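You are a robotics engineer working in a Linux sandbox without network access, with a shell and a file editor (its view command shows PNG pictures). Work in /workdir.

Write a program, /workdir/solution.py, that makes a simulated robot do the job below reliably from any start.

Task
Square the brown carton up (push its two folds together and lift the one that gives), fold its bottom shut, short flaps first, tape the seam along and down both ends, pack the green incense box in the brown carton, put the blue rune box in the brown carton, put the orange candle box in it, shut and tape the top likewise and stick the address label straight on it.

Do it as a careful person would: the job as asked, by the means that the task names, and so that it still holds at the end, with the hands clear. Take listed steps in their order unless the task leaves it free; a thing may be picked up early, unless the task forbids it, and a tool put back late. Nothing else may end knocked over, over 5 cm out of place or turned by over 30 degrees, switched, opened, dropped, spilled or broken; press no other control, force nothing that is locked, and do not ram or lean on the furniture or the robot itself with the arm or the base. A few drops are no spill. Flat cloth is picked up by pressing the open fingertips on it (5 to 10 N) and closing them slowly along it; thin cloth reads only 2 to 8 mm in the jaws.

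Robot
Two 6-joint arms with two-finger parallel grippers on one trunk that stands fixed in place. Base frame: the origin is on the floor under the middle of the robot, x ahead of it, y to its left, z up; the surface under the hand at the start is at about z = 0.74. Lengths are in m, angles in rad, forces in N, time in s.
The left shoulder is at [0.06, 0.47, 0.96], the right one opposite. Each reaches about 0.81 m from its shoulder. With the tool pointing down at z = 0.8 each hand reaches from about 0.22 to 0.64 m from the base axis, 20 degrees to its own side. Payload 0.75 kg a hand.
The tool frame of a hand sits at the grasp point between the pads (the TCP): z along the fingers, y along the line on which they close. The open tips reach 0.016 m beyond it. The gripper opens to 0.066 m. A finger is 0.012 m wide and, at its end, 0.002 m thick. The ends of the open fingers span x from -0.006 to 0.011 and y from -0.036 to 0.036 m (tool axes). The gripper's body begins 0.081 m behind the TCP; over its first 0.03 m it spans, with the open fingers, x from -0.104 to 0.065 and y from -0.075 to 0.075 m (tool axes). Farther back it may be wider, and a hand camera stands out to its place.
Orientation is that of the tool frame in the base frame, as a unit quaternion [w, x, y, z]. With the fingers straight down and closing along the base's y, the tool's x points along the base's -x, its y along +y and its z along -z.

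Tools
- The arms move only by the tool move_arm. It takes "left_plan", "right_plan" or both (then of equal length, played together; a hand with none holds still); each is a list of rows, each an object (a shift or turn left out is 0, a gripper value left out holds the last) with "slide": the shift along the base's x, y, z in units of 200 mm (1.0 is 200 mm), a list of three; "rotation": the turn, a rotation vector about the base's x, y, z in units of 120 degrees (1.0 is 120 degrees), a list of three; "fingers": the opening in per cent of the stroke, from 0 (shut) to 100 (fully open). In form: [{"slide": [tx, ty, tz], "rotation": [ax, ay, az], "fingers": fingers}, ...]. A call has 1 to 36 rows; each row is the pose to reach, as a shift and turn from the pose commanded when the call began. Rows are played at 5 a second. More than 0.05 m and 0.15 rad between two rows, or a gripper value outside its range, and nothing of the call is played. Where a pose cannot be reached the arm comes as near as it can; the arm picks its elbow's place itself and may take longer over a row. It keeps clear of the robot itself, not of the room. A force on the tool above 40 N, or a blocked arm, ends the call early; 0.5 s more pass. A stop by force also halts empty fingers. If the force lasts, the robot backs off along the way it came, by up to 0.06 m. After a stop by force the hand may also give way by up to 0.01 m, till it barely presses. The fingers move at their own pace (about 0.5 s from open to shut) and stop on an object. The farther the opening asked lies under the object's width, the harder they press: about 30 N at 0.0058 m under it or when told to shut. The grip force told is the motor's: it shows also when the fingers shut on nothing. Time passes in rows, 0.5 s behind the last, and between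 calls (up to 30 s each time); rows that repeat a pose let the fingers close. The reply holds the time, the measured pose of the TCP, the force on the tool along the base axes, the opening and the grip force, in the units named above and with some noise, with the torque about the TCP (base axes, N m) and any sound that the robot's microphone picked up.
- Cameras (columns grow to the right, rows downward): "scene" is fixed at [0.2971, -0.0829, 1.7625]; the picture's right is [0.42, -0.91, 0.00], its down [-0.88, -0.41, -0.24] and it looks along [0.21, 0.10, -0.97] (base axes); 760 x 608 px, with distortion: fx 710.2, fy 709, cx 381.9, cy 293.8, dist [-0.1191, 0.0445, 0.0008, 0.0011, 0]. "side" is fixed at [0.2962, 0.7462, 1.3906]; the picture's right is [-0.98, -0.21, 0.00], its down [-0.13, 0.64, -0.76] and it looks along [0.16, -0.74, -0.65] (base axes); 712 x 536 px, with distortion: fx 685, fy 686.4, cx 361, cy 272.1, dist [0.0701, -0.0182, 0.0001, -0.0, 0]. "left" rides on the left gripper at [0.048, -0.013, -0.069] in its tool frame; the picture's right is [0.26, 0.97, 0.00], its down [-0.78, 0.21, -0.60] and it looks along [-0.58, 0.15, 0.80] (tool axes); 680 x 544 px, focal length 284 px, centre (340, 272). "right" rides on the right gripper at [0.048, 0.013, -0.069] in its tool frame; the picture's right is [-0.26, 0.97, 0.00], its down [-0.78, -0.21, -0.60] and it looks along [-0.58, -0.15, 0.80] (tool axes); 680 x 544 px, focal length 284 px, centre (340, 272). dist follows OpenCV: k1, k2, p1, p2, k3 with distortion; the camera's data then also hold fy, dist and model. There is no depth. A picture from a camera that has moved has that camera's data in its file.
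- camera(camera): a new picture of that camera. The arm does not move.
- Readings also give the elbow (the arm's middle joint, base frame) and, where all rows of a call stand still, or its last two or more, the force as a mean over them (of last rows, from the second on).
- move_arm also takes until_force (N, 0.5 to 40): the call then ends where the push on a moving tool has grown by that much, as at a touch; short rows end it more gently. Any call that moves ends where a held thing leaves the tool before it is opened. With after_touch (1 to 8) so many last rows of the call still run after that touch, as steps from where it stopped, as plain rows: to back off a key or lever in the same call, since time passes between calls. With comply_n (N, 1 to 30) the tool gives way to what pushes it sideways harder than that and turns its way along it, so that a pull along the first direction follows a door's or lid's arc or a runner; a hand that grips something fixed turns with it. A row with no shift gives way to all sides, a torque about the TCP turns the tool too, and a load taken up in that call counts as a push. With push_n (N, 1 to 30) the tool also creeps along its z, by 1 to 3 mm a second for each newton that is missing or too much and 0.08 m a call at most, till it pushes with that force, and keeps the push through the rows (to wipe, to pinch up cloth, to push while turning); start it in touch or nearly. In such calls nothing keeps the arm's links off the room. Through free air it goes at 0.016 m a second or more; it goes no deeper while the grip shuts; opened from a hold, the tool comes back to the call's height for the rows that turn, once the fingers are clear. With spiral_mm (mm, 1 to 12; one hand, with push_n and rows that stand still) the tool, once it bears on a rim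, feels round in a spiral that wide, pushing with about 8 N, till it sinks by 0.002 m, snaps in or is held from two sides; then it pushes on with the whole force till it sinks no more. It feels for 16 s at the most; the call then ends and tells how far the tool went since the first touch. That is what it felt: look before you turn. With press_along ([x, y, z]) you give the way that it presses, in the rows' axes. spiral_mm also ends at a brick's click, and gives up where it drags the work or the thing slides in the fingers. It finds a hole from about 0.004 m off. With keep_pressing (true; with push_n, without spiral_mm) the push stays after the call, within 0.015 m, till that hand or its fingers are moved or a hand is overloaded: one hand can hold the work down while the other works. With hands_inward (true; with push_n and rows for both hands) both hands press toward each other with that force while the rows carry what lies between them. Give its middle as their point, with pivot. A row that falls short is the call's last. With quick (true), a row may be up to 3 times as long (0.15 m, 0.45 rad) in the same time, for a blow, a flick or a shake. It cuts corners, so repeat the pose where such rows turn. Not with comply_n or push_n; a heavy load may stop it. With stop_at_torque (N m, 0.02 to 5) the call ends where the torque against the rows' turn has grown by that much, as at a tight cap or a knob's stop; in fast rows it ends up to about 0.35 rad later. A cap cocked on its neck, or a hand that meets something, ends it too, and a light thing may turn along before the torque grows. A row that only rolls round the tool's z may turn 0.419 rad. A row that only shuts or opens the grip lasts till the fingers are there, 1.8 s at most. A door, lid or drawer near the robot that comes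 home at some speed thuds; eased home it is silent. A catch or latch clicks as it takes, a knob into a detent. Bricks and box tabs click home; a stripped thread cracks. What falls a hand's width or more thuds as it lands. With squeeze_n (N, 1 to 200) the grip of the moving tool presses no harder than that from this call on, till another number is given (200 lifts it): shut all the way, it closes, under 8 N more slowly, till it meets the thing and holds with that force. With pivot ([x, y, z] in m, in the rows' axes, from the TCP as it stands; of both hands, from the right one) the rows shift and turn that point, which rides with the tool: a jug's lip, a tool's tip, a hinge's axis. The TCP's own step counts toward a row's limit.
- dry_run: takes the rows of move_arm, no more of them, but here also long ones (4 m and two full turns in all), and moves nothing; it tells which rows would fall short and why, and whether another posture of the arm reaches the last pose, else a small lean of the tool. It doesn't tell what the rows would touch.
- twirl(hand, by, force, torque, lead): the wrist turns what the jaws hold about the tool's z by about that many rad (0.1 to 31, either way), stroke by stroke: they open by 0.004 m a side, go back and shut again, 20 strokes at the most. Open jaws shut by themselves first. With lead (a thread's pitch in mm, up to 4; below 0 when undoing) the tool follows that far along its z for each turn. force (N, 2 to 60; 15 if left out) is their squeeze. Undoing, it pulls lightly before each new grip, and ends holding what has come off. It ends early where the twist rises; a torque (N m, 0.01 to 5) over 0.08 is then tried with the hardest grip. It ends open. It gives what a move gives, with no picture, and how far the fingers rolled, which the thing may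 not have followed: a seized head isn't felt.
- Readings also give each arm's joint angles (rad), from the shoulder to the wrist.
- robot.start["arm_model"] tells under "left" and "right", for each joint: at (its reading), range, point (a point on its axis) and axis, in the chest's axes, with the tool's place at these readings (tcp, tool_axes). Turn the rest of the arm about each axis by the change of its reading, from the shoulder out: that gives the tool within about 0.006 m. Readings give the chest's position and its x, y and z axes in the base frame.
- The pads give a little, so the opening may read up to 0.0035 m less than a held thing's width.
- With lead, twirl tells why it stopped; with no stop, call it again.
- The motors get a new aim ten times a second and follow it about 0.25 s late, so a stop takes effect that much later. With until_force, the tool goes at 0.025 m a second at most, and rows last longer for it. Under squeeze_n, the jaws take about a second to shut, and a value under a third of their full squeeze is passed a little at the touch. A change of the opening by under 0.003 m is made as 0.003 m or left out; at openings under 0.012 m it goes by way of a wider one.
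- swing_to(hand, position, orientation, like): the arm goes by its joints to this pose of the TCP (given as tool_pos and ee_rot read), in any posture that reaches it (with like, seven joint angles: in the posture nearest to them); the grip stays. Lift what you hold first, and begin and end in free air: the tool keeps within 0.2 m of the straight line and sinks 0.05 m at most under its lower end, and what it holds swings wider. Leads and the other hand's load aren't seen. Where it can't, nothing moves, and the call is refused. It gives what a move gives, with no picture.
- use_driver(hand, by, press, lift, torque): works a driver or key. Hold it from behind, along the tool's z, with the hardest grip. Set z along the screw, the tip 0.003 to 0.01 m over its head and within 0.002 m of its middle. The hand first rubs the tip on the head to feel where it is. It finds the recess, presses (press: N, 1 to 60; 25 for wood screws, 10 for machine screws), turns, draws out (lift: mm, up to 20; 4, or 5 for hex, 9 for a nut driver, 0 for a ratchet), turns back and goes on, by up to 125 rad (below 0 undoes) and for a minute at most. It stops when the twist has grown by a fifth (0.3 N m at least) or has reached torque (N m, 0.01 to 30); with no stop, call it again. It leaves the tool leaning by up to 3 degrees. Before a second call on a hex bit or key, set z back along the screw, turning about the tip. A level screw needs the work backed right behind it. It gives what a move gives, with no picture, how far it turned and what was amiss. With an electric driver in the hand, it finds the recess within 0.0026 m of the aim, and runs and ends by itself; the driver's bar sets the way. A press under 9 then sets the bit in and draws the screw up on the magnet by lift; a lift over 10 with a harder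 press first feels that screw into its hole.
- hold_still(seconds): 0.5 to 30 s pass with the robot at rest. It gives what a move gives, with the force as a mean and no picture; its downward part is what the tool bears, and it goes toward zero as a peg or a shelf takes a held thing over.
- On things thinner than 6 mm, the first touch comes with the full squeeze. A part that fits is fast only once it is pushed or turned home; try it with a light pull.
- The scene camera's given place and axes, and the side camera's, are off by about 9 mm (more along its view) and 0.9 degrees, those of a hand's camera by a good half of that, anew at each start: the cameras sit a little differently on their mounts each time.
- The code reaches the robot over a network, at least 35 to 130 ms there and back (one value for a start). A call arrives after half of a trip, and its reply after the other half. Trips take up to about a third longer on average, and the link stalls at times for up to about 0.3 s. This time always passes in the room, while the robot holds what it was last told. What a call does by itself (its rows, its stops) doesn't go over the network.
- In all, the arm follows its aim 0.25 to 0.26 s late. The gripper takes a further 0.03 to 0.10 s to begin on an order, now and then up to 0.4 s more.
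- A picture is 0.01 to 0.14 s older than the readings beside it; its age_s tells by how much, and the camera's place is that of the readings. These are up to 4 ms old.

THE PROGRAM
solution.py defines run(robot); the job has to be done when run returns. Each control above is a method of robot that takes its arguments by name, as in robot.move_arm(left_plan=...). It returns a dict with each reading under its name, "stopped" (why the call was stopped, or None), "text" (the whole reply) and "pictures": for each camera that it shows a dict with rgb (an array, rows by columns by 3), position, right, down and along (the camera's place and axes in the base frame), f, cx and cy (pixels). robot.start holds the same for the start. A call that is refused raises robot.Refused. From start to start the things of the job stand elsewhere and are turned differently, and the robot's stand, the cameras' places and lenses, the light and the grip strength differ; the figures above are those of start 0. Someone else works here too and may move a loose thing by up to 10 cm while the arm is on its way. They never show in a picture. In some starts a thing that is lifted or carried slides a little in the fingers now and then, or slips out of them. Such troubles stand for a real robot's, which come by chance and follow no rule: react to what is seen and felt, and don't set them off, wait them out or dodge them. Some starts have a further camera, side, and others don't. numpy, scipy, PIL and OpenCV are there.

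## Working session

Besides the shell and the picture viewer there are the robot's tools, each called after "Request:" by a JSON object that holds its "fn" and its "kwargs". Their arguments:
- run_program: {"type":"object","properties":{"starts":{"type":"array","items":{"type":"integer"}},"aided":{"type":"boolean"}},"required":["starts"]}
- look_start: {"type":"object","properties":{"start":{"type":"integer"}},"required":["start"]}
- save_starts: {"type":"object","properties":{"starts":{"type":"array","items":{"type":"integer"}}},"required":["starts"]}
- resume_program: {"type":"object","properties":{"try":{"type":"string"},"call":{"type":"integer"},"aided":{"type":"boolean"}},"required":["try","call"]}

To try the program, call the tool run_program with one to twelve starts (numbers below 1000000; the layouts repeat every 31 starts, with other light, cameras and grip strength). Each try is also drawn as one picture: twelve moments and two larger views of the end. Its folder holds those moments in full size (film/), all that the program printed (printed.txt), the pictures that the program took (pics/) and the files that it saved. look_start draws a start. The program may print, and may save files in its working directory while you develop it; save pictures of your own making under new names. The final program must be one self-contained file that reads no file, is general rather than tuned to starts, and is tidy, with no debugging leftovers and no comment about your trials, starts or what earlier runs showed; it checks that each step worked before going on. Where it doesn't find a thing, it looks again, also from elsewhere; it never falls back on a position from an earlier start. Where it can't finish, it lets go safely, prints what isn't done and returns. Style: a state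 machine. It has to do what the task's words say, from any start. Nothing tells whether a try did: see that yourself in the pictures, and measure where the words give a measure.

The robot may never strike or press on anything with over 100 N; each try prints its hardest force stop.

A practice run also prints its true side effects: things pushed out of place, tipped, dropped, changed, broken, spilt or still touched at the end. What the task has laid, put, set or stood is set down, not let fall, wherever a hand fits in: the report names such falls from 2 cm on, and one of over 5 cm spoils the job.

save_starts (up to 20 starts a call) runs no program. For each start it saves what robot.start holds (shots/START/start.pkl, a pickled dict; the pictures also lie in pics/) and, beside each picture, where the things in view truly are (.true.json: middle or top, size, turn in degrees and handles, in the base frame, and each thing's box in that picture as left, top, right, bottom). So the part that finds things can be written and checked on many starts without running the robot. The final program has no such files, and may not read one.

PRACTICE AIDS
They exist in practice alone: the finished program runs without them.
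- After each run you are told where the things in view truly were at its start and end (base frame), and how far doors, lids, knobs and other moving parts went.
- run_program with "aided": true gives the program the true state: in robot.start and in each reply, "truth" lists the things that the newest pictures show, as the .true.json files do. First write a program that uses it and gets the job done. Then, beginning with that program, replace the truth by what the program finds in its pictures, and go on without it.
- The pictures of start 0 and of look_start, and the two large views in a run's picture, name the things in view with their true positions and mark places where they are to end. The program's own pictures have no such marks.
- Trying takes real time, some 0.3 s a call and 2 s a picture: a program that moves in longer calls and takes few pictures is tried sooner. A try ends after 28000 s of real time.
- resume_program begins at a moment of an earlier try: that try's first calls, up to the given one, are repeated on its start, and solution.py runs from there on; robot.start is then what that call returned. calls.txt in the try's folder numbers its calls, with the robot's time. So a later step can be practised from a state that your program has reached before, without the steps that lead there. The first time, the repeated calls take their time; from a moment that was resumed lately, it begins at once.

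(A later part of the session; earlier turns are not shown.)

View /tmp/m.png

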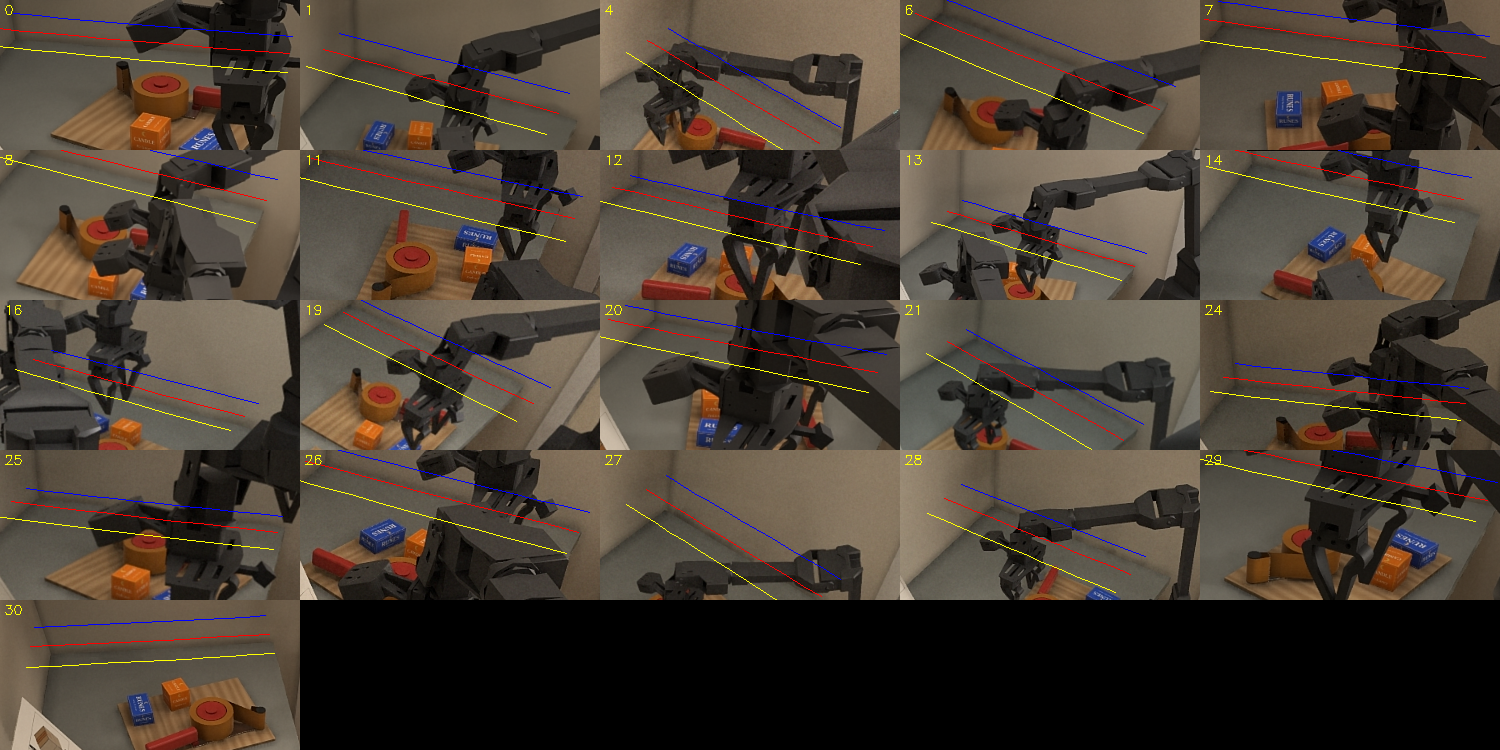

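```bash
cd /workdir; wc -l p/*.py; cat p/a_math.py p/b_things.py
```

```text
   240 p/a_math.py
   247 p/b_things.py
   293 p/c_sight.py
   246 p/d_motion.py
   123 p/e_plan.py
   308 p/f_cell.py
   432 p/g_carton.py
   356 p/h_tape.py
   237 p/i_pack.py
   208 p/j_job.py
   116 p/z_dbg.py
  2806 total
"""Erect a carton, tape it, pack three boxes, shut it and label it, with two soft arms."""

import itertools
import math
from collections import Counter
from enum import Enum
from functools import partial

import cv2
import numpy as np
from scipy.spatial.distance import cdist
from scipy.spatial.transform import Rotation

X, Y, Z = np.eye(3)
rad, deg = math.radians, math.degrees


class Trouble(Exception):
    """A step did not turn out as it should."""


class NoWay(Trouble):
    """No way was found to do a step; nothing has moved."""


# ------------------------------------------------------------------ geometry

def vec(*numbers):
    return np.array(numbers, float)


def norm(v):
    return float(np.linalg.norm(v))


def unit(v):
    return v / np.maximum(np.linalg.norm(v, axis=-1, keepdims=True), 1e-12)


def wrap(angle, period=2 * math.pi):
    return (angle + period / 2) % period - period / 2


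def ramp(start, end, step):
    """Values from start (left out) to end, at most a step apart."""
    return np.linspace(start, end, max(1, math.ceil(abs(end - start) / step)) + 1)[1:]


def rv(v):
    """Rotation matrix of a rotation vector."""
    return cv2.Rodrigues(np.array(v, float))[0]


def lg(R):
    """Rotation vector of a rotation matrix."""
    w = vec(R[2, 1] - R[1, 2], R[0, 2] - R[2, 0], R[1, 0] - R[0, 1]) / 2
    s, c = norm(w), (R[0, 0] + R[1, 1] + R[2, 2] - 1) / 2
    if c < -0.9:
        return Rotation.from_matrix(R).as_rotvec()
    return w if s < 1e-9 else w * (math.atan2(s, c) / s)


def spin(axis, angle):
    """Rotation matrix, or matrices, about a coordinate axis."""
    i, j, R = (axis + 1) % 3, (axis + 2) % 3, np.zeros(np.shape(angle) + (3, 3))
    c, s = np.cos(angle), np.sin(angle)
    R[..., axis, axis], R[..., i, i], R[..., j, j], R[..., j, i], R[..., i, j] = 1, c, c, s, -s
    return R


def Rx(angle):
    return spin(0, angle)


def Ry(angle):
    return spin(1, angle)


def Rz(angle):
    return spin(2, angle)


def from_quat(q):
    return Rotation.from_quat(np.roll(q, -1)).as_matrix()


def to_quat(R):
    return np.roll(Rotation.from_matrix(R).as_quat(), 1).tolist()


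class Pose:
    """A rigid frame; `@` chains frames or maps points."""

    def __init__(self, p=(0, 0, 0), R=None):
        self.p = np.array(p, float)
        self.R = np.eye(3) if R is None else R

    def __matmul__(self, other):
        if isinstance(other, Pose):
            return Pose(self.p + self.R @ other.p, self.R @ other.R)
        return np.asarray(other, float) @ self.R.T + self.p

    def inv(self):
        return Pose(-self.R.T @ self.p, self.R.T)

    def moved(self, shift):
        return Pose(self.p + shift, self.R)

    def backed(self, distance):
        return self.moved(-self.R[:, 2] * distance)

    def toward(self, other, t):
        return Pose(self.p + (other.p - self.p) * t, rv(lg(other.R @ self.R.T) * t) @ self.R)

    def gap(self, other):
        return norm(other.p - self.p), norm(lg(other.R @ self.R.T))

    @property
    def yaw(self):
        return math.atan2(self.R[1, 0], self.R[0, 0])


def flat_pose(x, y, yaw, z=0.0):
    return Pose((x, y, z), Rz(yaw))


def aim(heading, lean, roll=0.0):
    """Tool axes (angles in degrees): fingers down, leant so that they point towards the heading."""
    return Rz(rad(heading)) @ Ry(rad(180 - lean)) @ Rz(rad(roll))


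class Guess:
    """Numbers to be estimated: what is expected, how far off that may be (0: fixed) and the best value so far."""

    def __init__(self, expected, spread):
        self.expected, self.spread = np.array(expected, float), np.array(spread, float)
        self.value = self.expected.copy()

    @property
    def pose(self):
        return Pose(self.value[:3], rv(self.value[3:]))


# ------------------------------------------------------------------ arm model

UPPER_ARM, FOREARM, HAND_LENGTH, ELBOW_BEND = 0.30594, 0.3, 0.1997, 0.1974
LIMITS = np.array([[-3.054, 3.054], [-1.815, 1.2217], [0.035, 3.107],
                   [-3.054, 3.054], [-1.8326, 2.199], [-3.054, 3.054]])
RANGE = np.array([[-1.2, 1.75], [-0.7, 1.2], [0.47, 2.9],          # the part of the limits that plans may use
                  [-3.0, 3.0], [-1.79, 2.15], [-3.0, 3.0]])
STRAIGHT_WRIST = 0.2                                                # tool paths keep the wrist bent by more than this
STIFFNESS = vec(78, 340, 320, 48, 110, 25)
STROKE = 0.066
TIP, FORE_CORNER, REAR_CORNER = vec(0.003, 0, 0.016), vec(-0.003, 0, 0.016), vec(0.0095, 0, 0.016)

# The hand as balls (x, y, z, radius; tool frame). A finger's y counts from its pad.
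FINGER_BALLS = np.array([(x, r, z, r) for z, r, across in (
    (13.5, 2.5, (-1, 7)), (5, 3.5, (-3.5, 9)), (-5, 5, (-6, 10)), (-17, 7.5, (-8, 11)), (-33, 10.5, (-11, 12)),
    (-52, 14, (-14, 14)), (-72, 15, (-8, 8))) for x in across]) / 1000
HAND_BALLS = np.array([(0, y, -97, 18) for y in (-60, -30, 0, 30, 60)] + [
    (53, 0, -83, 17), (32, 0, -97, 12), (-82, 0, -118, 28), (-45, 0, -118, 18), (0, 0, -125, 32), (0, 0, -162, 31),
    (0, 0, -200, 37)]) / 1000
FINGERTIPS = 20         # so many of an arm's first balls make up the fingers' free ends


class Limb:
    """The geometry of the left arm (side 1) or the right one (side -1)."""

    def __init__(self, side):
        self.side, self.mounting = side, Guess(np.zeros(3), (0.004, 0.0025, 0.0025))

    @property
    def shoulder(self):
        return vec(0.06, 0.47 * self.side, 0.96) + self.mounting.value

    def chain(self, q):
        """For one posture or many: the tool's pose, the elbow, the wrist and the joints' axes."""
        m = -self.side
        R = Rz(m * q[..., 0]) @ Ry(q[..., 1] + ELBOW_BEND)
        elbow, pitch = self.shoulder + R[..., 2] * UPPER_ARM, R[..., 1]
        R = R @ Ry(q[..., 2] - ELBOW_BEND)
        wrist, fore = elbow + R[..., 2] * FOREARM, R[..., 2]
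        R = R @ Rz(m * q[..., 3])
        nod = R[..., 1]
        R = R @ Ry(q[..., 4]) @ Rz(m * q[..., 5])
        return Pose(wrist + R[..., 2] * HAND_LENGTH, R), elbow, wrist, (m * Z, pitch, pitch, m * fore, nod, m * R[..., 2])

    def fk(self, q):
        return self.chain(q)[0]

    def jacobian(self, q):
        tool, elbow, wrist, axes = self.chain(q)
        points = np.array([self.shoulder] * 2 + [elbow] + [wrist] * 3)
        return tool, np.vstack([np.cross(axes, tool.p - points).T, np.transpose(axes)])

    def ik(self, poses, bend):
        """Postures for these poses with the wrist bent one way (1) or the other (-1); too far gives a straight elbow."""
        m, R = -self.side, np.array([pose.R for pose in poses])
        w = np.array([pose.p for pose in poses]) - R[..., 2] * HAND_LENGTH - self.shoulder
        c = ((w * w).sum(-1) - UPPER_ARM ** 2 - FOREARM ** 2) / (2 * UPPER_ARM * FOREARM)
        waist, elbow = np.arctan2(w[:, 1], w[:, 0]), np.arccos(np.clip(c, -1, 1))
        lift = (np.arctan2(np.hypot(w[:, 0], w[:, 1]), w[:, 2])
                - np.arctan2(FOREARM * np.sin(elbow), UPPER_ARM + FOREARM * np.cos(elbow)))
        M = bend * np.swapaxes(Rz(waist) @ Ry(lift + elbow), 1, 2) @ R
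        return np.column_stack([m * waist, lift - ELBOW_BEND, elbow + ELBOW_BEND - np.maximum(c - 1, 0),
                                m * np.arctan2(M[:, 1, 2], M[:, 0, 2]), bend * np.arccos(np.clip(bend * M[:, 2, 2], -1, 1)),
                                m * np.arctan2(M[:, 2, 1], -M[:, 2, 0])])

    def sag_and_friction(self, q):
        """How far a joint's command has to lead its reading: against gravity, and against friction."""
        tool, elbow, wrist, axes = self.chain(q)
        base, along = self.shoulder, tool.R[:, 2]
        links = [(0.8, base + (elbow - base) * 0.7), (0.32, elbow + (wrist - elbow) * 0.35),
                 (0.41, elbow + (wrist - elbow) * 0.8), (0.1, wrist + along * 0.04),
                 (0.55, wrist + along * 0.1 - tool.R[:, 0] * 0.01)]
        torque, mass, moment = np.zeros(6), 0.0, np.zeros(3)
        for j, pivot in zip(range(5, 0, -1), (wrist, wrist, wrist, elbow, base)):
            mass, moment = mass + links[j - 1][0], moment + links[j - 1][0] * links[j - 1][1]
            lever = moment - mass * pivot
            torque[j] = 9.81 * (lever[0] * axes[j][1] - lever[1] * axes[j][0])
        sag = vec(0, -1.85, 0.9, 0, -1.0, 0) - vec(0, 2.85, 2.9, 16, 7, 0) * torque
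        return sag * 1e-3, vec(4.9, 4.0 + 1.2 * abs(torque[1]), 8.5, 4.3, 3.2, 7.5) * 1e-3

    def cover(self, postures, opening, held=None):
        """Middles (posture, ball, 3) and radii of the balls that cover the arm and what it holds."""
        fingers = [(FINGER_BALLS + vec(0, opening / 2, 0, 0)) * vec(1, side, 1, 1) for side in (1, -1)]
        own = np.vstack([np.stack(fingers, 1).reshape(-1, 4), HAND_BALLS] + ([] if held is None else [held]))
        tool, elbow, wrist, _ = self.chain(postures)
        links = [wrist + (elbow - wrist) * t for t in np.linspace(0.15, 1, 7)]
        links += [elbow + (self.shoulder - elbow) * t for t in (0.2, 0.4, 0.6)]
        middles = np.concatenate([tool.p[:, None] + own[:, :3] @ np.swapaxes(tool.R, 1, 2), np.stack(links, 1)], 1)
        return middles, np.r_[own[:, 3], 0.04, 0.04, 0.034, 0.03, 0.03, 0.035, 0.05, 0.05, 0.05, 0.05]


def ease(postures):
    """How far a run of postures stays from what an arm cannot do (rad); below 0 it cannot follow it."""
    if len(postures) > 1 and np.abs(np.diff(postures, axis=0)).max() > 2.5:
        return -1.0
    return float(min((postures - RANGE[:, 0]).min(), (RANGE[:, 1] - postures).min(),
                     np.abs(postures[:, 4]).min() - STRAIGHT_WRIST))


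# ------------------------------------------------------------------ things

TABLE, TRAY = 0.74, 0.749
LENGTH, WIDTH, HEIGHT, BOARD, FLAP = 0.22, 0.15, 0.101, 0.0035, 0.075
HALF_LENGTH, HALF_WIDTH = LENGTH / 2 + BOARD, WIDTH / 2 + BOARD
HINGE = {"left": 0.0472, "right": 0.0472, "near": 0.0513, "far": 0.0513}
ON_FLAPS, ON_BOTTOM = HINGE["near"] + FLAP, HINGE["near"] + BOARD / 2
BOXES = {"green incense box": ("green", (0.15, 0.036, 0.026)), "blue rune box": ("blue", (0.085, 0.052, 0.032)),
         "orange candle box": ("orange", (0.055, 0.055, 0.05))}
LABEL_LENGTH, LABEL_WIDTH, FEEDER_TOP = 0.114, 0.076, 0.824
BENT, CREASED = 22, 41          # degrees from which a long flap holds the short ones down, and can be taped
ROLLER = 0.0125
ROUGHLY, CLOSELY = (0.03, 0.03, 0, 0, 0, 0.3), (0.004, 0.004, 0, 0, 0, 0.04)       # spreads of a pose on a level top


class Solid:
    """A box shape, or a drum about its z: the pose of its middle, its size and its colour."""

    def __init__(self, pose, size, colour=None, drum=False):
        self.pose = pose if isinstance(pose, Pose) else Pose(pose)
        self.half, self.colour, self.drum = np.asarray(size, float) / 2, colour, drum

    def placed(self, frame):
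        return Solid(frame @ self.pose, self.half * 2, self.colour, self.drum)

    def distance(self, points):
        """Signed distance of points from its surface."""
        local = (points - self.pose.p) @ self.pose.R
        d = np.abs(local) - self.half
        if self.drum:
            d[..., 0], d[..., 1] = np.hypot(local[..., 0], local[..., 1]) - self.half[0], -1
        return np.linalg.norm(np.maximum(d, 0), axis=-1) + np.minimum(d.max(axis=-1), 0)

    def corners(self):
        if self.drum:
            return self.pose @ self.edges(0.02)[0]
        return self.pose @ (self.half * np.array(list(itertools.product((-1, 1), repeat=3))))

    def edges(self, step):
        """Points along its edges and the edges' directions, in its own frame."""
        if self.drum:
            angle = ramp(0, 2 * math.pi, min(0.6, step / self.half[0]))
            rim = Rz(np.tile(angle, 2))
            return rim[..., 0] * self.half[0] + np.repeat([Z, -Z], len(angle), 0) * self.half[2], rim[..., 1]
        points, directions = [], []
        for axis in np.flatnonzero(self.half > step / 2):
            along, n = np.eye(3)[axis], round(2 * self.half[axis] / step)
            run = ((np.arange(n) + 0.5) / n * 2 - 1)[:, None] * along
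            points += [(run + np.insert(signs, axis, 0)) * self.half for signs in itertools.product((-1, 1), repeat=2)]
            directions += [np.tile(along, (4 * n, 1))]
        return np.vstack(points), np.vstack(directions)

    def hit(self, eye, rays):
        """How far along each ray from the eye it is met (inf if not), and its normal there."""
        o, d = (eye - self.pose.p) @ self.pose.R, rays @ self.pose.R + 1e-12
        near, far = (-self.half * np.sign(d) - o) / d, (self.half * np.sign(d) - o) / d
        if self.drum:
            a, b = (d[:, :2] ** 2).sum(1), d[:, :2] @ o[:2]
            root = b * b - a * (o[:2] @ o[:2] - self.half[0] ** 2)
            root = np.sign(root) * np.sqrt(np.abs(root))
            near[:, :2], far[:, :2] = ((-b - root) / a)[:, None], ((-b + root) / a)[:, None]
        depth = near.max(1)
        return np.where((depth < far.min(1)) & (depth > 0), depth, np.inf), self.pose.R.T[near.argmax(1)]

    def balls(self):
        """Rows (x, y, z, radius) of balls that roughly fill it."""
        radius = max(self.half.min(), 0.006)
        grid = [np.linspace(-1, 1, math.ceil(h / radius * 1.3)) * (h - radius) if h > radius else [0] for h in self.half]
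        middles = self.pose @ np.array(list(itertools.product(*grid)))
        middles = middles[self.distance(middles) < -0.7 * self.half.min()]
        return np.column_stack([middles, np.full(len(middles), radius)])


class Thing:
    """Solids that move as one. Its pose is a base, a correction that is being estimated, and how it rests."""

    def __init__(self, name, parts, rest=Pose(), symmetry=2 * math.pi, weight=0.0, balance=(0, 0, 0)):
        self.name, self.parts, self.rest, self.symmetry = name, parts, rest, symmetry
        self.weight, self.balance = weight, balance
        self.base = self.shift = None
        self.put(Pose())

    def put(self, base, spread=ROUGHLY):
        self.base, self.shift = base, Guess(np.zeros(6), spread)

    @property
    def ground(self):
        return self.base @ self.shift.pose

    @property
    def pose(self):
        return self.ground @ self.rest

    def solids(self):
        pose = self.pose
        return [part.placed(pose) for part in self.shape()]

    @property
    def centre(self):
        return np.mean([solid.pose.p for solid in self.solids()], axis=0)

    def balls(self, pose):
        return np.vstack([part.placed(pose).balls() for part in self.parts])

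    def shape(self):
        return self.parts

    def guesses(self):
        return [self.shift]


class Carton(Thing):
    """The carton about the middle of its walls: x along it to the left, y to the near wall, z to the end in work.

    Its form is the angle between its walls, then how far each flap of that end is folded (degrees).
    """

    FLAPS = tuple(HINGE)

    def __init__(self):
        super().__init__("brown carton", [])
        self.form = Guess((2, 0, 0, 0, 0), np.zeros(5))
        self.taped = self.bottom_shut = False       # the end in work, and the other one
        self.contents = {}              # boxes, with their poses on the frame of its top
        self.lay()

    def lay(self):
        self.rest, self.lying = Pose(Z * (TABLE + HALF_WIDTH), Rx(-math.pi / 2)), True

    def stand(self):
        self.rest, self.lying = Pose(Z * (TABLE + self.foot)), False

    def expect(self, **angles):
        """Set angles, by the name of a flap or as skew, each as (value, spread); the others stay as they are."""
        form = Guess(self.form.value, np.zeros(5))
        for name, (value, spread) in angles.items():
            i = (("skew",) + self.FLAPS).index(name)
            form.expected[i], form.value[i], form.spread[i] = value, value, spread
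        self.form = form

    def doubts(self):
        """Those of its angles that are free to change and can be seen, each as (value, spread)."""
        folded = min(self.flap("near"), self.flap("far"))
        free = () if self.lying or folded > 85 else self.FLAPS[2:] if folded > BENT else self.FLAPS
        doubts = {name: (self.flap(name), 25) for name in free}
        if not self.bottom_shut and self.flap("left") < 45:
            doubts["skew"] = self.skew, 40 if self.lying else 12
        return doubts

    @property
    def guise(self):
        """All that is known of it, to be taken up again later."""
        return dict(vars(self))

    @guise.setter
    def guise(self, guise):
        vars(self).update(guise)

    @property
    def foot(self):
        return ON_BOTTOM if self.bottom_shut else ON_FLAPS

    @property
    def skew(self):
        return self.form.value[0]

    def flap(self, name):
        return self.form.value[1 + self.FLAPS.index(name)]

    @property
    def middle(self):
        return self.pose @ Pose(-X * WIDTH / 2 * math.cos(rad(self.skew)))

    @property
    def top(self):
        """The frame at the height of the walls' upper edge."""
        return self.middle @ Pose(Z * HEIGHT / 2)

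    def shape(self):
        """The four walls, the four flaps of the end in work, the other four, then what is inside."""
        across = -vec(math.cos(rad(self.skew)), math.sin(rad(self.skew)), 0)
        near = Y * WIDTH / 2
        sides = ((near + (X * LENGTH + across * WIDTH) / 2, across, WIDTH),
                 (near + (across * WIDTH - X * LENGTH) / 2, -across, WIDTH),
                 (near, X, LENGTH), (near + across * WIDTH, -X, LENGTH))
        walls, flaps = [], {1: [], -1: []}
        for name, (inner, along, width) in zip(self.FLAPS, sides):
            wall = Pose(inner, np.column_stack([along, (-along[1], along[0], 0), Z])) @ Pose(Y * BOARD / 2)
            walls.append(Solid(wall, (width, BOARD, HEIGHT), "card"))
            for end, angle in ((1, self.flap(name)), (-1, 90.0 * self.bottom_shut)):
                plate = wall @ Pose(Z * end * HINGE[name], Rx(end * rad(angle))) @ Pose(Z * end * FLAP / 2)
                flaps[end].append(Solid(plate, (width - 0.004, BOARD, FLAP), "card"))
        inside = [Solid(pose.moved(Z * HEIGHT / 2), box.half * 2) for box, pose in self.contents.items()]
        return walls + flaps[1] + flaps[-1] + inside

    def guesses(self):
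        return [self.shift, self.form]


class Box(Thing):
    """One of the boxes to be packed."""

    def __init__(self, name):
        super().__init__(name, [], symmetry=math.pi, weight=0.8)
        self.colour, (length, width, height) = BOXES[name]
        self.faces = ((length, width, height), (length, height, width), (width, height, length))
        self.lay(self.faces[0])

    def lay(self, size):
        self.parts, self.rest = [Solid(Pose(), size, self.colour)], Pose(Z * (TRAY + size[2] / 2))

    @property
    def half(self):
        return self.parts[0].half


def make_gun():
    """The tape gun about its roller: x from the handle to the roller, y to the roll, z up as it lies."""
    return Thing("tape gun", [Solid((-0.229, 0.032, 0), (0.129, 0.02, 0.03), "red"),
                              Solid((-0.105, 0.059, 0), (0.074, 0.074, 0.05), "red", drum=True),
                              Solid((-0.105, 0.059, 0), (0.107, 0.107, 0.048), "tape", drum=True),
                              Solid((0, 0, 0), (0.025, 0.025, 0.052), "dark", drum=True),
                              Solid((-0.09, 0.02, -0.0275), (0.19, 0.05, 0.003))],
                 Pose(Z * (TRAY + 0.029)), weight=5.9, balance=(-0.12, 0.04, 0))


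def make_label():
    """The label, x from its free end inwards."""
    return Thing("address label", [Solid(Pose(), (LABEL_LENGTH, LABEL_WIDTH, 0.0006), "white")], symmetry=math.pi)


def make_feeder():
    """The feeder about its label."""
    return Thing("label feeder", make_label().parts + [Solid((0.03, 0, -0.0385), (0.109, 0.118, 0.073), "dark")],
                 Pose(Z * FEEDER_TOP))


def make_tray(name, length, width):
    return Thing(name, [Solid(Pose(), (length, width, TRAY - TABLE), "card")], Pose(Z * (TRAY + TABLE) / 2), math.pi)


def make_leaflet():
    """The leaflet about the middle of its foot; it leans towards x."""
    sheet = Pose(R=Ry(rad(30))) @ Pose(Z * 0.15)
    return Thing("leaflet", [Solid(sheet, (0.003, 0.42, 0.3), "white")], Pose(Z * (TABLE + 0.004)))
```

```bash
cd /workdir; cat p/h_tape.py
```

```text
# ------------------------------------------------------------------ taping

ON_WALL, ON_TOP, TAIL = HALF_LENGTH + ROLLER, BOARD - 0.0005 + ROLLER, -0.046     # places of the roller's middle
BRINK, LANDING = -0.004, -0.104                         # at the top of an end, and at the start of the seam
PRIED = ((0.0001, 0.0003, 0.002, 0.004, 0.008), (0, 2, 9, 16, 25))      # jaws' extra opening, and the gun's turn in them
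TAPE_SHOWS = 0.18                                       # by so much tape is stronger in colour than card
SLIPPING = (0.008, 0.003, 0.008, 0.025, 0.07, 0.025)    # spreads of a thing's pose between the fingers
LEANS = (-15, -8, -22)                                  # of the fingers on the gun's handle


def gun_grip(lean):
    """The tool in the gun's frame: only the pads are on the handle, as near to the roll as leaves that free to turn."""
    return touch(Pose(), vec(-0.177 + 0.0008 * lean, 0.032, -0.0135), aim(0, lean, 180)).pose


class Strip:
    """The gun hand's steps for a strip: up the right end, along the seam, down the left end, and the cut.

    A hard push across the gun pries the jaws open, so on the ends it lies as flat as the table and the arm allow:
    at the slopes steep and low at the strip's ends, and flatter towards the top by a share of what is gained in height.
    """

    def __init__(self, top, grasp, steep, low):
        self.top, self.grasp = top, grasp
        self.steep, self.low = (steep, min(176, steep + 18)), (low, max(-4, low - 16))
        self.along = self.level = 0.0       # how far off the carton has been felt to be

    def at(self, x, z, slope=92, ahead=0.0, down=0.0):
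        gun = self.top @ Pose((x + self.along, 0, z + self.level), Rx(rad(-90)) @ Rz(rad(180 - slope)))
        return Step(gun @ self.grasp.inv(), self.top.R @ vec(ahead, 0, -down), self.grasp.p)

    def up(self, z, force=0.0, off=0.0):
        return self.at(-ON_WALL - off, z, np.interp(z, (TAIL, 0), self.steep), force)

    def down(self, z, force=0.0, off=0.0):
        return self.at(ON_WALL + off, z, np.interp(z, (TAIL, 0), self.low), -force)

    def roller(self, hand, sag):
        """Where the roller is, by the pose of the hand and the degrees that the gun sags between the jaws."""
        hand = self.top.inv() @ hand
        lever = hand.R @ self.grasp.p
        return hand.p + Ry(math.copysign(rad(sag), lever[0])) @ lever - vec(self.along, 0, self.level)

    def lower(self):
        return [self.at(-ON_WALL - 0.025, 0.03), self.up(0, off=0.025), self.up(TAIL, off=0.016)]

    def hop(self, x, z):
        """From there at the right end's top to over the seam."""
        return [self.at(x - 0.004, z + 0.012, self.steep[1]), self.at(min(x, -0.115), 0.03, 125), self.at(LANDING, 0.028)]

    def begin(self):
        at = self.at
        return [at(-0.095, ON_TOP, 92, 0, 9), at(-0.02, ON_TOP, 92, 0, 9), at(-0.01, ON_TOP), at(-0.008, ON_TOP + 0.012)]

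    def go_on(self):
        at = self.at
        return [at(-0.018, ON_TOP + 0.008), at(-0.016, ON_TOP), at(-0.012, ON_TOP, 90, 0, 9), at(0.054, ON_TOP, 68, 0, 9),
                at(0.114, ON_TOP, 50, 0, 8), at(0.123, ON_TOP, 47, 0, 3), at(0.138, ON_TOP, 22 + self.low[1] / 2),
                self.down(BRINK, off=0.014)]

    def cut(self):
        return [self.at(ON_WALL, TAIL, 66, -3), self.at(ON_WALL + 0.04, TAIL, 66), self.at(ON_WALL + 0.045, 0.07, 68)]

    def steps(self):
        return (self.lower() + [self.up(TAIL)] + self.hop(-ON_WALL, 0) + self.begin() + self.go_on()
                + [self.down(BRINK), self.down(TAIL)] + self.cut())


def holding_shut(top, lean):
    """The other hand's steps: its open fingers press both long flaps down, one on either side of the seam."""
    def at(x, z, force=0.0):
        return touch(top, vec(x, 0, z), aim(180, lean), REAR_CORNER, -Z * force)

    return [at(0.05, 0.075), at(0.05, 0.05), at(0.05, 0.003, 18), at(0.05, 0.006), at(0.055, 0.04), at(0.1, 0.05)]


def bracing(top, x, heading, lean):
    """Then it steadies the carton from the far flap, beside the tape."""
    def at(z, force=0.0):
        return touch(top, vec(x, -0.058, z), aim(heading, lean), REAR_CORNER, -Z * force)

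    return [at(0.035), at(0.003), at(0.003, 22), at(0.003), at(0.04)]


class TapeWork(CartonWork):
    """Fetching the tape gun, taping the seam with it and putting it back."""

    def __init__(self, robot):
        super().__init__(robot)
        self.gun_home = None            # where the gun belongs while it is in use

    def regrasp(self, arm, views, pivots=(0,)):
        """Learn from pictures how the thing in a hand lies, pivoted between the pads by about one of these angles."""
        held, pin = Thing(arm.thing.name, arm.thing.parts, arm.grasp), Pose(X * 0.003)

        def score(pivot):
            held.put(arm.pose @ pin @ Pose(R=Ry(rad(pivot))) @ pin.inv(), SLIPPING)
            return showing(held, views, self.things)

        score(max(pivots, key=score))
        fit([held], views, self.things, (12, 8, 4, 2))
        seen = agreement(held, views, self.things) > SURE * 0.7
        if seen:
            arm.carry(arm.thing, arm.pose.inv() @ held.pose)
        return seen

    def take(self, arm, thing, grasp, least):
        """Close a hand on a thing that it has been put around."""
        self.grip([arm], 0)
        if arm.width < least:
            raise Trouble(f"the {arm.hand} hand has missed the {thing.name}")
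        arm.carry(thing, grasp)
        arm.origin = arm.aim
        self.things = [other for other in self.things if other is not thing]

    def release(self, arm, opening):
        arm.carry(None)
        self.grip([arm], opening)

    # -------------------------------------------------------------- the gun

    def carry_gun(self, goal):
        """Take the gun to a posture so that its weight twists it least between the pads.

        If need be, the wrist turns over on the way while it is nearly straight and the forearm nearly level.
        """
        arm = self.right
        start, detours = arm.goal, [[]]
        for lift, pitch, share in around((0.3, 0, 0.6, -0.3), (0, 0.15, 0.3, -0.15), (0.5, 0, 1)):
            level = (start[0] + (goal[0] - start[0]) * share, lift, math.pi / 2 - lift - pitch)
            detours.append([vec(*level, q[3], math.copysign(0.25, q[4]), q[5]) for q in (start, goal)])

        def cost(vias):
            ends = [start, *vias, goal]
            R = arm.fk(np.vstack([np.linspace(a, b, 12) for a, b in zip(ends, ends[1:])])).R
            twist = np.abs((np.cross(R @ arm.load[1], Z) * R[..., 1]).sum(-1)).max() * self.gun.weight
            return max(twist, 0.15) + 0.004 * np.abs(np.diff(ends, axis=0)).sum()

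        self.travel(arm, goal, detours=sorted(detours, key=cost))

    def tipping(self, home, lying, hanging, twist, towards, swivel, tilt):
        """Steps from over the lying gun to the lifted one, given the grip for either. It is first stood up on its toe.

        Where the wrist cannot turn far enough, the gun lies a little twisted about the grip.
        """
        home = home @ flat_pose(*lying.p[:2], rad(twist)) @ Pose(-lying.p * (1, 1, 0))
        corners, side = np.vstack([part.corners() for part in self.gun.parts]), Rz(rad(towards)) @ X
        toe, steps = corners[np.argmax(corners @ (side - Z))], []
        for t in np.linspace(0, 1, 7):
            gun = Pose(toe, Rz(rad(swivel) * t ** 1.5) @ rv(np.cross(Z, side) * rad(tilt) * t)) @ Pose(-toe)
            gun = gun.moved(Z * (corners[:, 2].min() - (gun @ corners)[:, 2].min()))
            steps.append(Step(home @ gun @ lying.toward(hanging, t)))
        return ([steps[0].moved(home.R @ vec(-0.005, 0, 0.055))] + steps
                + [steps[-1].moved(Z * 0.03), steps[-1].moved(Z * 0.08)])

    def gun_way(self, home, grips):
        """The best way to take the gun from a pose, or lay it there, with one of these pairs of grips."""
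        arm, gun = self.right, self.gun
        solids, touchable = self.surroundings(gun, *self.trays), [self.table] + solids_of(self.trays)
        held = gun.balls(grips[0][1].inv())

        def room(postures):
            return np.minimum(clearance(arm.cover(postures, 0.04), solids, touchable),
                              clearance(arm.cover(postures, 0.02, held), solids) + 0.005)

        options = around(range(len(grips)), (0, 8, -8, 15, -15), (0, 25, -25, 50, -50, 65, -65), range(-120, 121, 30),
                         (79, 70))
        way = best_way(arm, lambda k, *rest: self.tipping(home, *grips[k], *rest), options, room,
                       strays((0, 0, 0, 0, 79), (0.04, 0.006, 0.001, 0.0008, 0.012)))
        if way is None:
            raise NoWay("the tape gun is out of reach")
        return way

    def fetching(self):
        """The best way to take the gun from where it lies, and the grip that it gives."""
        grips = [(gun_grip(lean),) * 2 for lean in LEANS]
        way = self.gun_way(self.gun.pose, grips)
        return way, grips[way.option[0]][0]

    def take_gun(self):
        arm, gun = self.right, self.gun
        self.spot(gun)
        way, grip = self.fetching()
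        self.approach({arm: way}, 0.04)
        self.confirm(gun, arm)
        steps = self.tipping(gun.pose, grip, grip, *way.option[1:])
        self.follow({arm: [steps[1].toward(steps[0], 0.25)]}, 0.015)
        self.settle(arm)
        self.follow({arm: [steps[1].moved(-Z * 0.001)]}, 0.004)
        self.take(arm, gun, grip.inv(), 0.012)
        self.gun_home = self.gun_home or gun.pose
        arm.load = (Z * 4, arm.grasp @ vec(-0.175, 0.04, 0))
        self.follow({arm: steps[2:-2]}, 0.012)
        arm.carry(gun, arm.grasp)
        self.follow({arm: steps[-2:]}, 0.012)

    def put_gun_back(self):
        """Stand the gun on its toe and lay it down; if need be, it pivots between the pads as it goes down."""
        arm, gun = self.right, self.gun
        grip = arm.grasp.inv()
        way = self.gun_way(self.gun_home, [(grip, grip)] + [(Pose(grip.p, gun_grip(lean).R), grip) for lean in LEANS])
        self.carry_gun(way.postures[-1])
        self.follow({arm: [way.steps[-2], way.steps[-3].moved(Z * 0.012)]}, 0.02)
        self.settle(arm)
        self.follow({arm: way.steps[-3:-2]}, 0.004)
        arm.load = (Z * 4, arm.grasp @ vec(-0.175, 0.04, 0))
        self.follow({arm: way.steps[-4:0:-1]}, 0.012)
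        gun.put(self.gun_home @ gun.rest.inv())
        self.release(arm, 0.04)
        self.follow({arm: way.steps[:1]})
        self.things.append(gun)
        self.rest(arm)
        if self.track(gun, self.visit(arm, gun.centre) + [self.picture(self.scene)]) < SURE:
            self.spot(gun)
        astray = norm(gun.centre - self.gun_home @ gun.pose.inv() @ gun.centre)
        if astray > 0.04 or gun.pose.gap(self.gun_home)[1] > rad(26):
            raise Trouble("the tape gun has not come to lie in its place")
        self.gun_home = None

    # -------------------------------------------------------------- the seam

    def taping_ways(self, grasp):
        """Ways for the gun hand, and for the other one holding and bracing."""
        left, right, carton = self.left, self.right, self.carton
        if abs(wrap(carton.ground.yaw - rad(132))) > rad(25):
            raise NoWay("the carton is turned the wrong way for taping")
        held, solids = self.gun.balls(grasp), self.obstacles(carton, self.gun)
        tape = best_way(right, lambda *slopes: Strip(carton.top, grasp, *slopes).steps(),
                        around((172, 162, 152, 147, 141, 134), (2, 10, 14, 17, 20, 23, 27, 35)),
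                        lambda postures: clearance(right.cover(postures, 0.02, held), solids),
                        strays((172, 2), (0.003, 0.01)), enough=0.006)
        if tape is None:
            raise NoWay("the seam is out of the gun's reach")
        along = (carton.top.inv() @ right.fk(tape.postures[::3]).p)[:, 0]
        first, second = [swept(right.cover(tape.postures[::3][part], 0.02, held)) for part in (along < 0, along > -0.06)]
        hold = self.plan(left, lambda lean: holding_shut(carton.top, lean), around((45, 55, 35, 25)), strays(45, [0.003]),
                         moving=[carton], opening=STROKE, other=first, least=-0.005)
        brace = self.plan(left, lambda *option: bracing(carton.top, *option),
                          around((-0.03, 0.02, 0.06), (135, 120, 150), (58, 50, 66)),
                          strays((-0.03, 135, 58), (0.5, 0.002, 0.004)), moving=[carton], other=second, least=-0.005)
        return {"tape": tape, "hold": hold, "brace": brace}

    def taping_place(self):
        def place(ahead, aside, turn):
            return flat_pose(max(0.455, self.edge + 0.08) + ahead, aside, rad(124 + turn))

        return self.place_for(partial(self.taping_ways, self.fetching()[1].inv()),
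                              around((0, 0.02, 0.04, -0.02), (-0.07, -0.09, -0.05, -0.025, 0, 0.03), (0, 8, 16)), place,
                              strays((0, -0.07, 0), (1.5, 1.5, 0.003)))

    def poise_gun(self):
        """Hang the gun beside the seam's end. It pivots between the pads as it is carried, so look how it hangs."""
        left, right = self.left, self.right
        for pivots in (np.r_[-60:40:3], np.r_[-6:7:3], (0,)):
            self.carry_gun(self.taping_ways(right.grasp)["tape"].postures[0])
            self.settle(right)
            before, roll = right.grasp, right.pose @ right.grasp @ self.gun.parts[1].pose.p
            views = self.glance(left, roll, 0.27, deg(self.carton.ground.yaw) - 205, 55) + [self.picture(self.scene)]
            if not self.regrasp(right, views, pivots):
                raise Trouble("the tape gun is not to be made out in the hand")
            if before.gap(right.grasp)[0] < 0.008:
                break

    def tape(self):
        """Lay one strip. It is sound if it rips off the roll low on the first end and does not snap from there to the cut."""
        left, right, carton = self.left, self.right, self.carton
        self.poise_gun()
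        tape, hold, brace = self.taping_ways(right.grasp).values()
        holds = self.come_to(carton, {left: hold}, STROKE)[left]
        strip, width = Strip(carton.top, right.grasp, *tape.option), right.width
        low_sounds = []

        def sag():
            return np.interp(right.width - width, *PRIED)

        def roller():
            return strip.roller(right.pose, sag())

        def go(steps, pace=0.008):
            self.follow({right: steps}, pace)

        def press(wall, z, force):
            """Press on an end wall, and learn from the roller's place where that wall is."""
            go([wall(z, force + 0.25 * sag())])
            x, _, height = roller()
            if height < BRINK:
                strip.along += np.clip(x - math.copysign(ON_WALL, x), -0.008, 0.008)

        def roll(wall, z, goal):
            """Roll along an end wall, from a height till the roller is at another; gives the height asked for last."""
            way = np.sign(goal - z)
            for _ in range(14):
                height = roller()[2]
                if way > 0 and height < TAIL + 0.012:
                    low_sounds.append(self.listen())
                if (goal - height) * way < 0.002:
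                    break
                z += way * np.clip((goal - height) * way, 0.005, 0.011)
                press(wall, z, 6)
            return z

        self.follow({left: holds[1:3]}, 0.006)
        carton.expect(**{name: (90, 0) for name in carton.FLAPS})
        go(strip.lower(), 0.015)
        self.settle(right)
        self.listen()
        go([strip.up(TAIL)])
        for force in (2, 4, 5.5, 7):
            if not self.heard:
                press(strip.up, TAIL, force)
        z = roll(strip.up, TAIL, BRINK)
        go(strip.hop(roller()[0], z))
        self.settle(right)
        go([strip.at(LANDING, ON_TOP), strip.at(LANDING, ON_TOP, 92, 0.5, 8)])
        strip.level += np.clip(roller()[2] - ON_TOP, -0.006, 0.006)
        go(strip.begin())

        self.follow({left: holds[3:]}, 0.012)
        self.travel(left, brace.postures[0], 0)
        self.follow({left: brace.anew()[1:3]}, 0.008)
        go(strip.go_on())
        self.settle(right)
        go([strip.down(BRINK)])
        for force in (2, 5):
            press(strip.down, BRINK, force)
        roll(strip.down, BRINK, TAIL)
        snapped = "snap" in self.listen()
        go(strip.cut())
        self.follow({left: brace.anew()[3:]}, 0.01)
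        self.carry_gun(tape.postures[0])
        return any(low_sounds) and not snapped

    def tape_shows(self, views, line, aside):
        """For points on a line of the carton: how much stronger their colour is than that so far aside (nan if hidden)."""
        points = self.carton.top @ (line[:, None] + Y * vec(-0.007, 0.007, -aside, aside)[:, None])
        votes = []
        for view in views:
            seen, strength = view.shows(points), View.sample(view.strength, view.project(points))
            card = np.median(strength[:, 2:][seen[:, 2:]]) if seen[:, 2:].any() else np.nan
            votes.append(np.where(seen[:, :2].all(1), strength[:, :2].min(1) - card, np.nan))
        return np.fmax.reduce(votes)

    def look_at_tape(self):
        """Whether tape covers the whole seam, and whether it goes down the left end; also reads the long flaps."""
        carton, views = self.carton, self.look_round()
        share = self.locate(views, **{name: (90, 0) for name in carton.FLAPS})
        seam = self.tape_shows(views, np.linspace((-0.1, 0, BOARD), (0.1, 0, BOARD), 17), 0.062)
        if share < SURE or (seam > TAPE_SHOWS).mean() < 0.3:
            if self.locate(views, near=(50, 25), far=(50, 25)) < SURE:
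                raise Trouble("the carton is not as expected")
            return False, False
        facing = [view for view in views if (carton.top.inv() @ view.pose.p)[0] > HALF_LENGTH + 0.08] or views
        tail = self.tape_shows(facing, np.linspace((HALF_LENGTH, 0, -0.008), (HALF_LENGTH, 0, -0.036), 5), 0.05)
        return not (seam < TAPE_SHOWS).any(), not (tail < TAPE_SHOWS).any()
```

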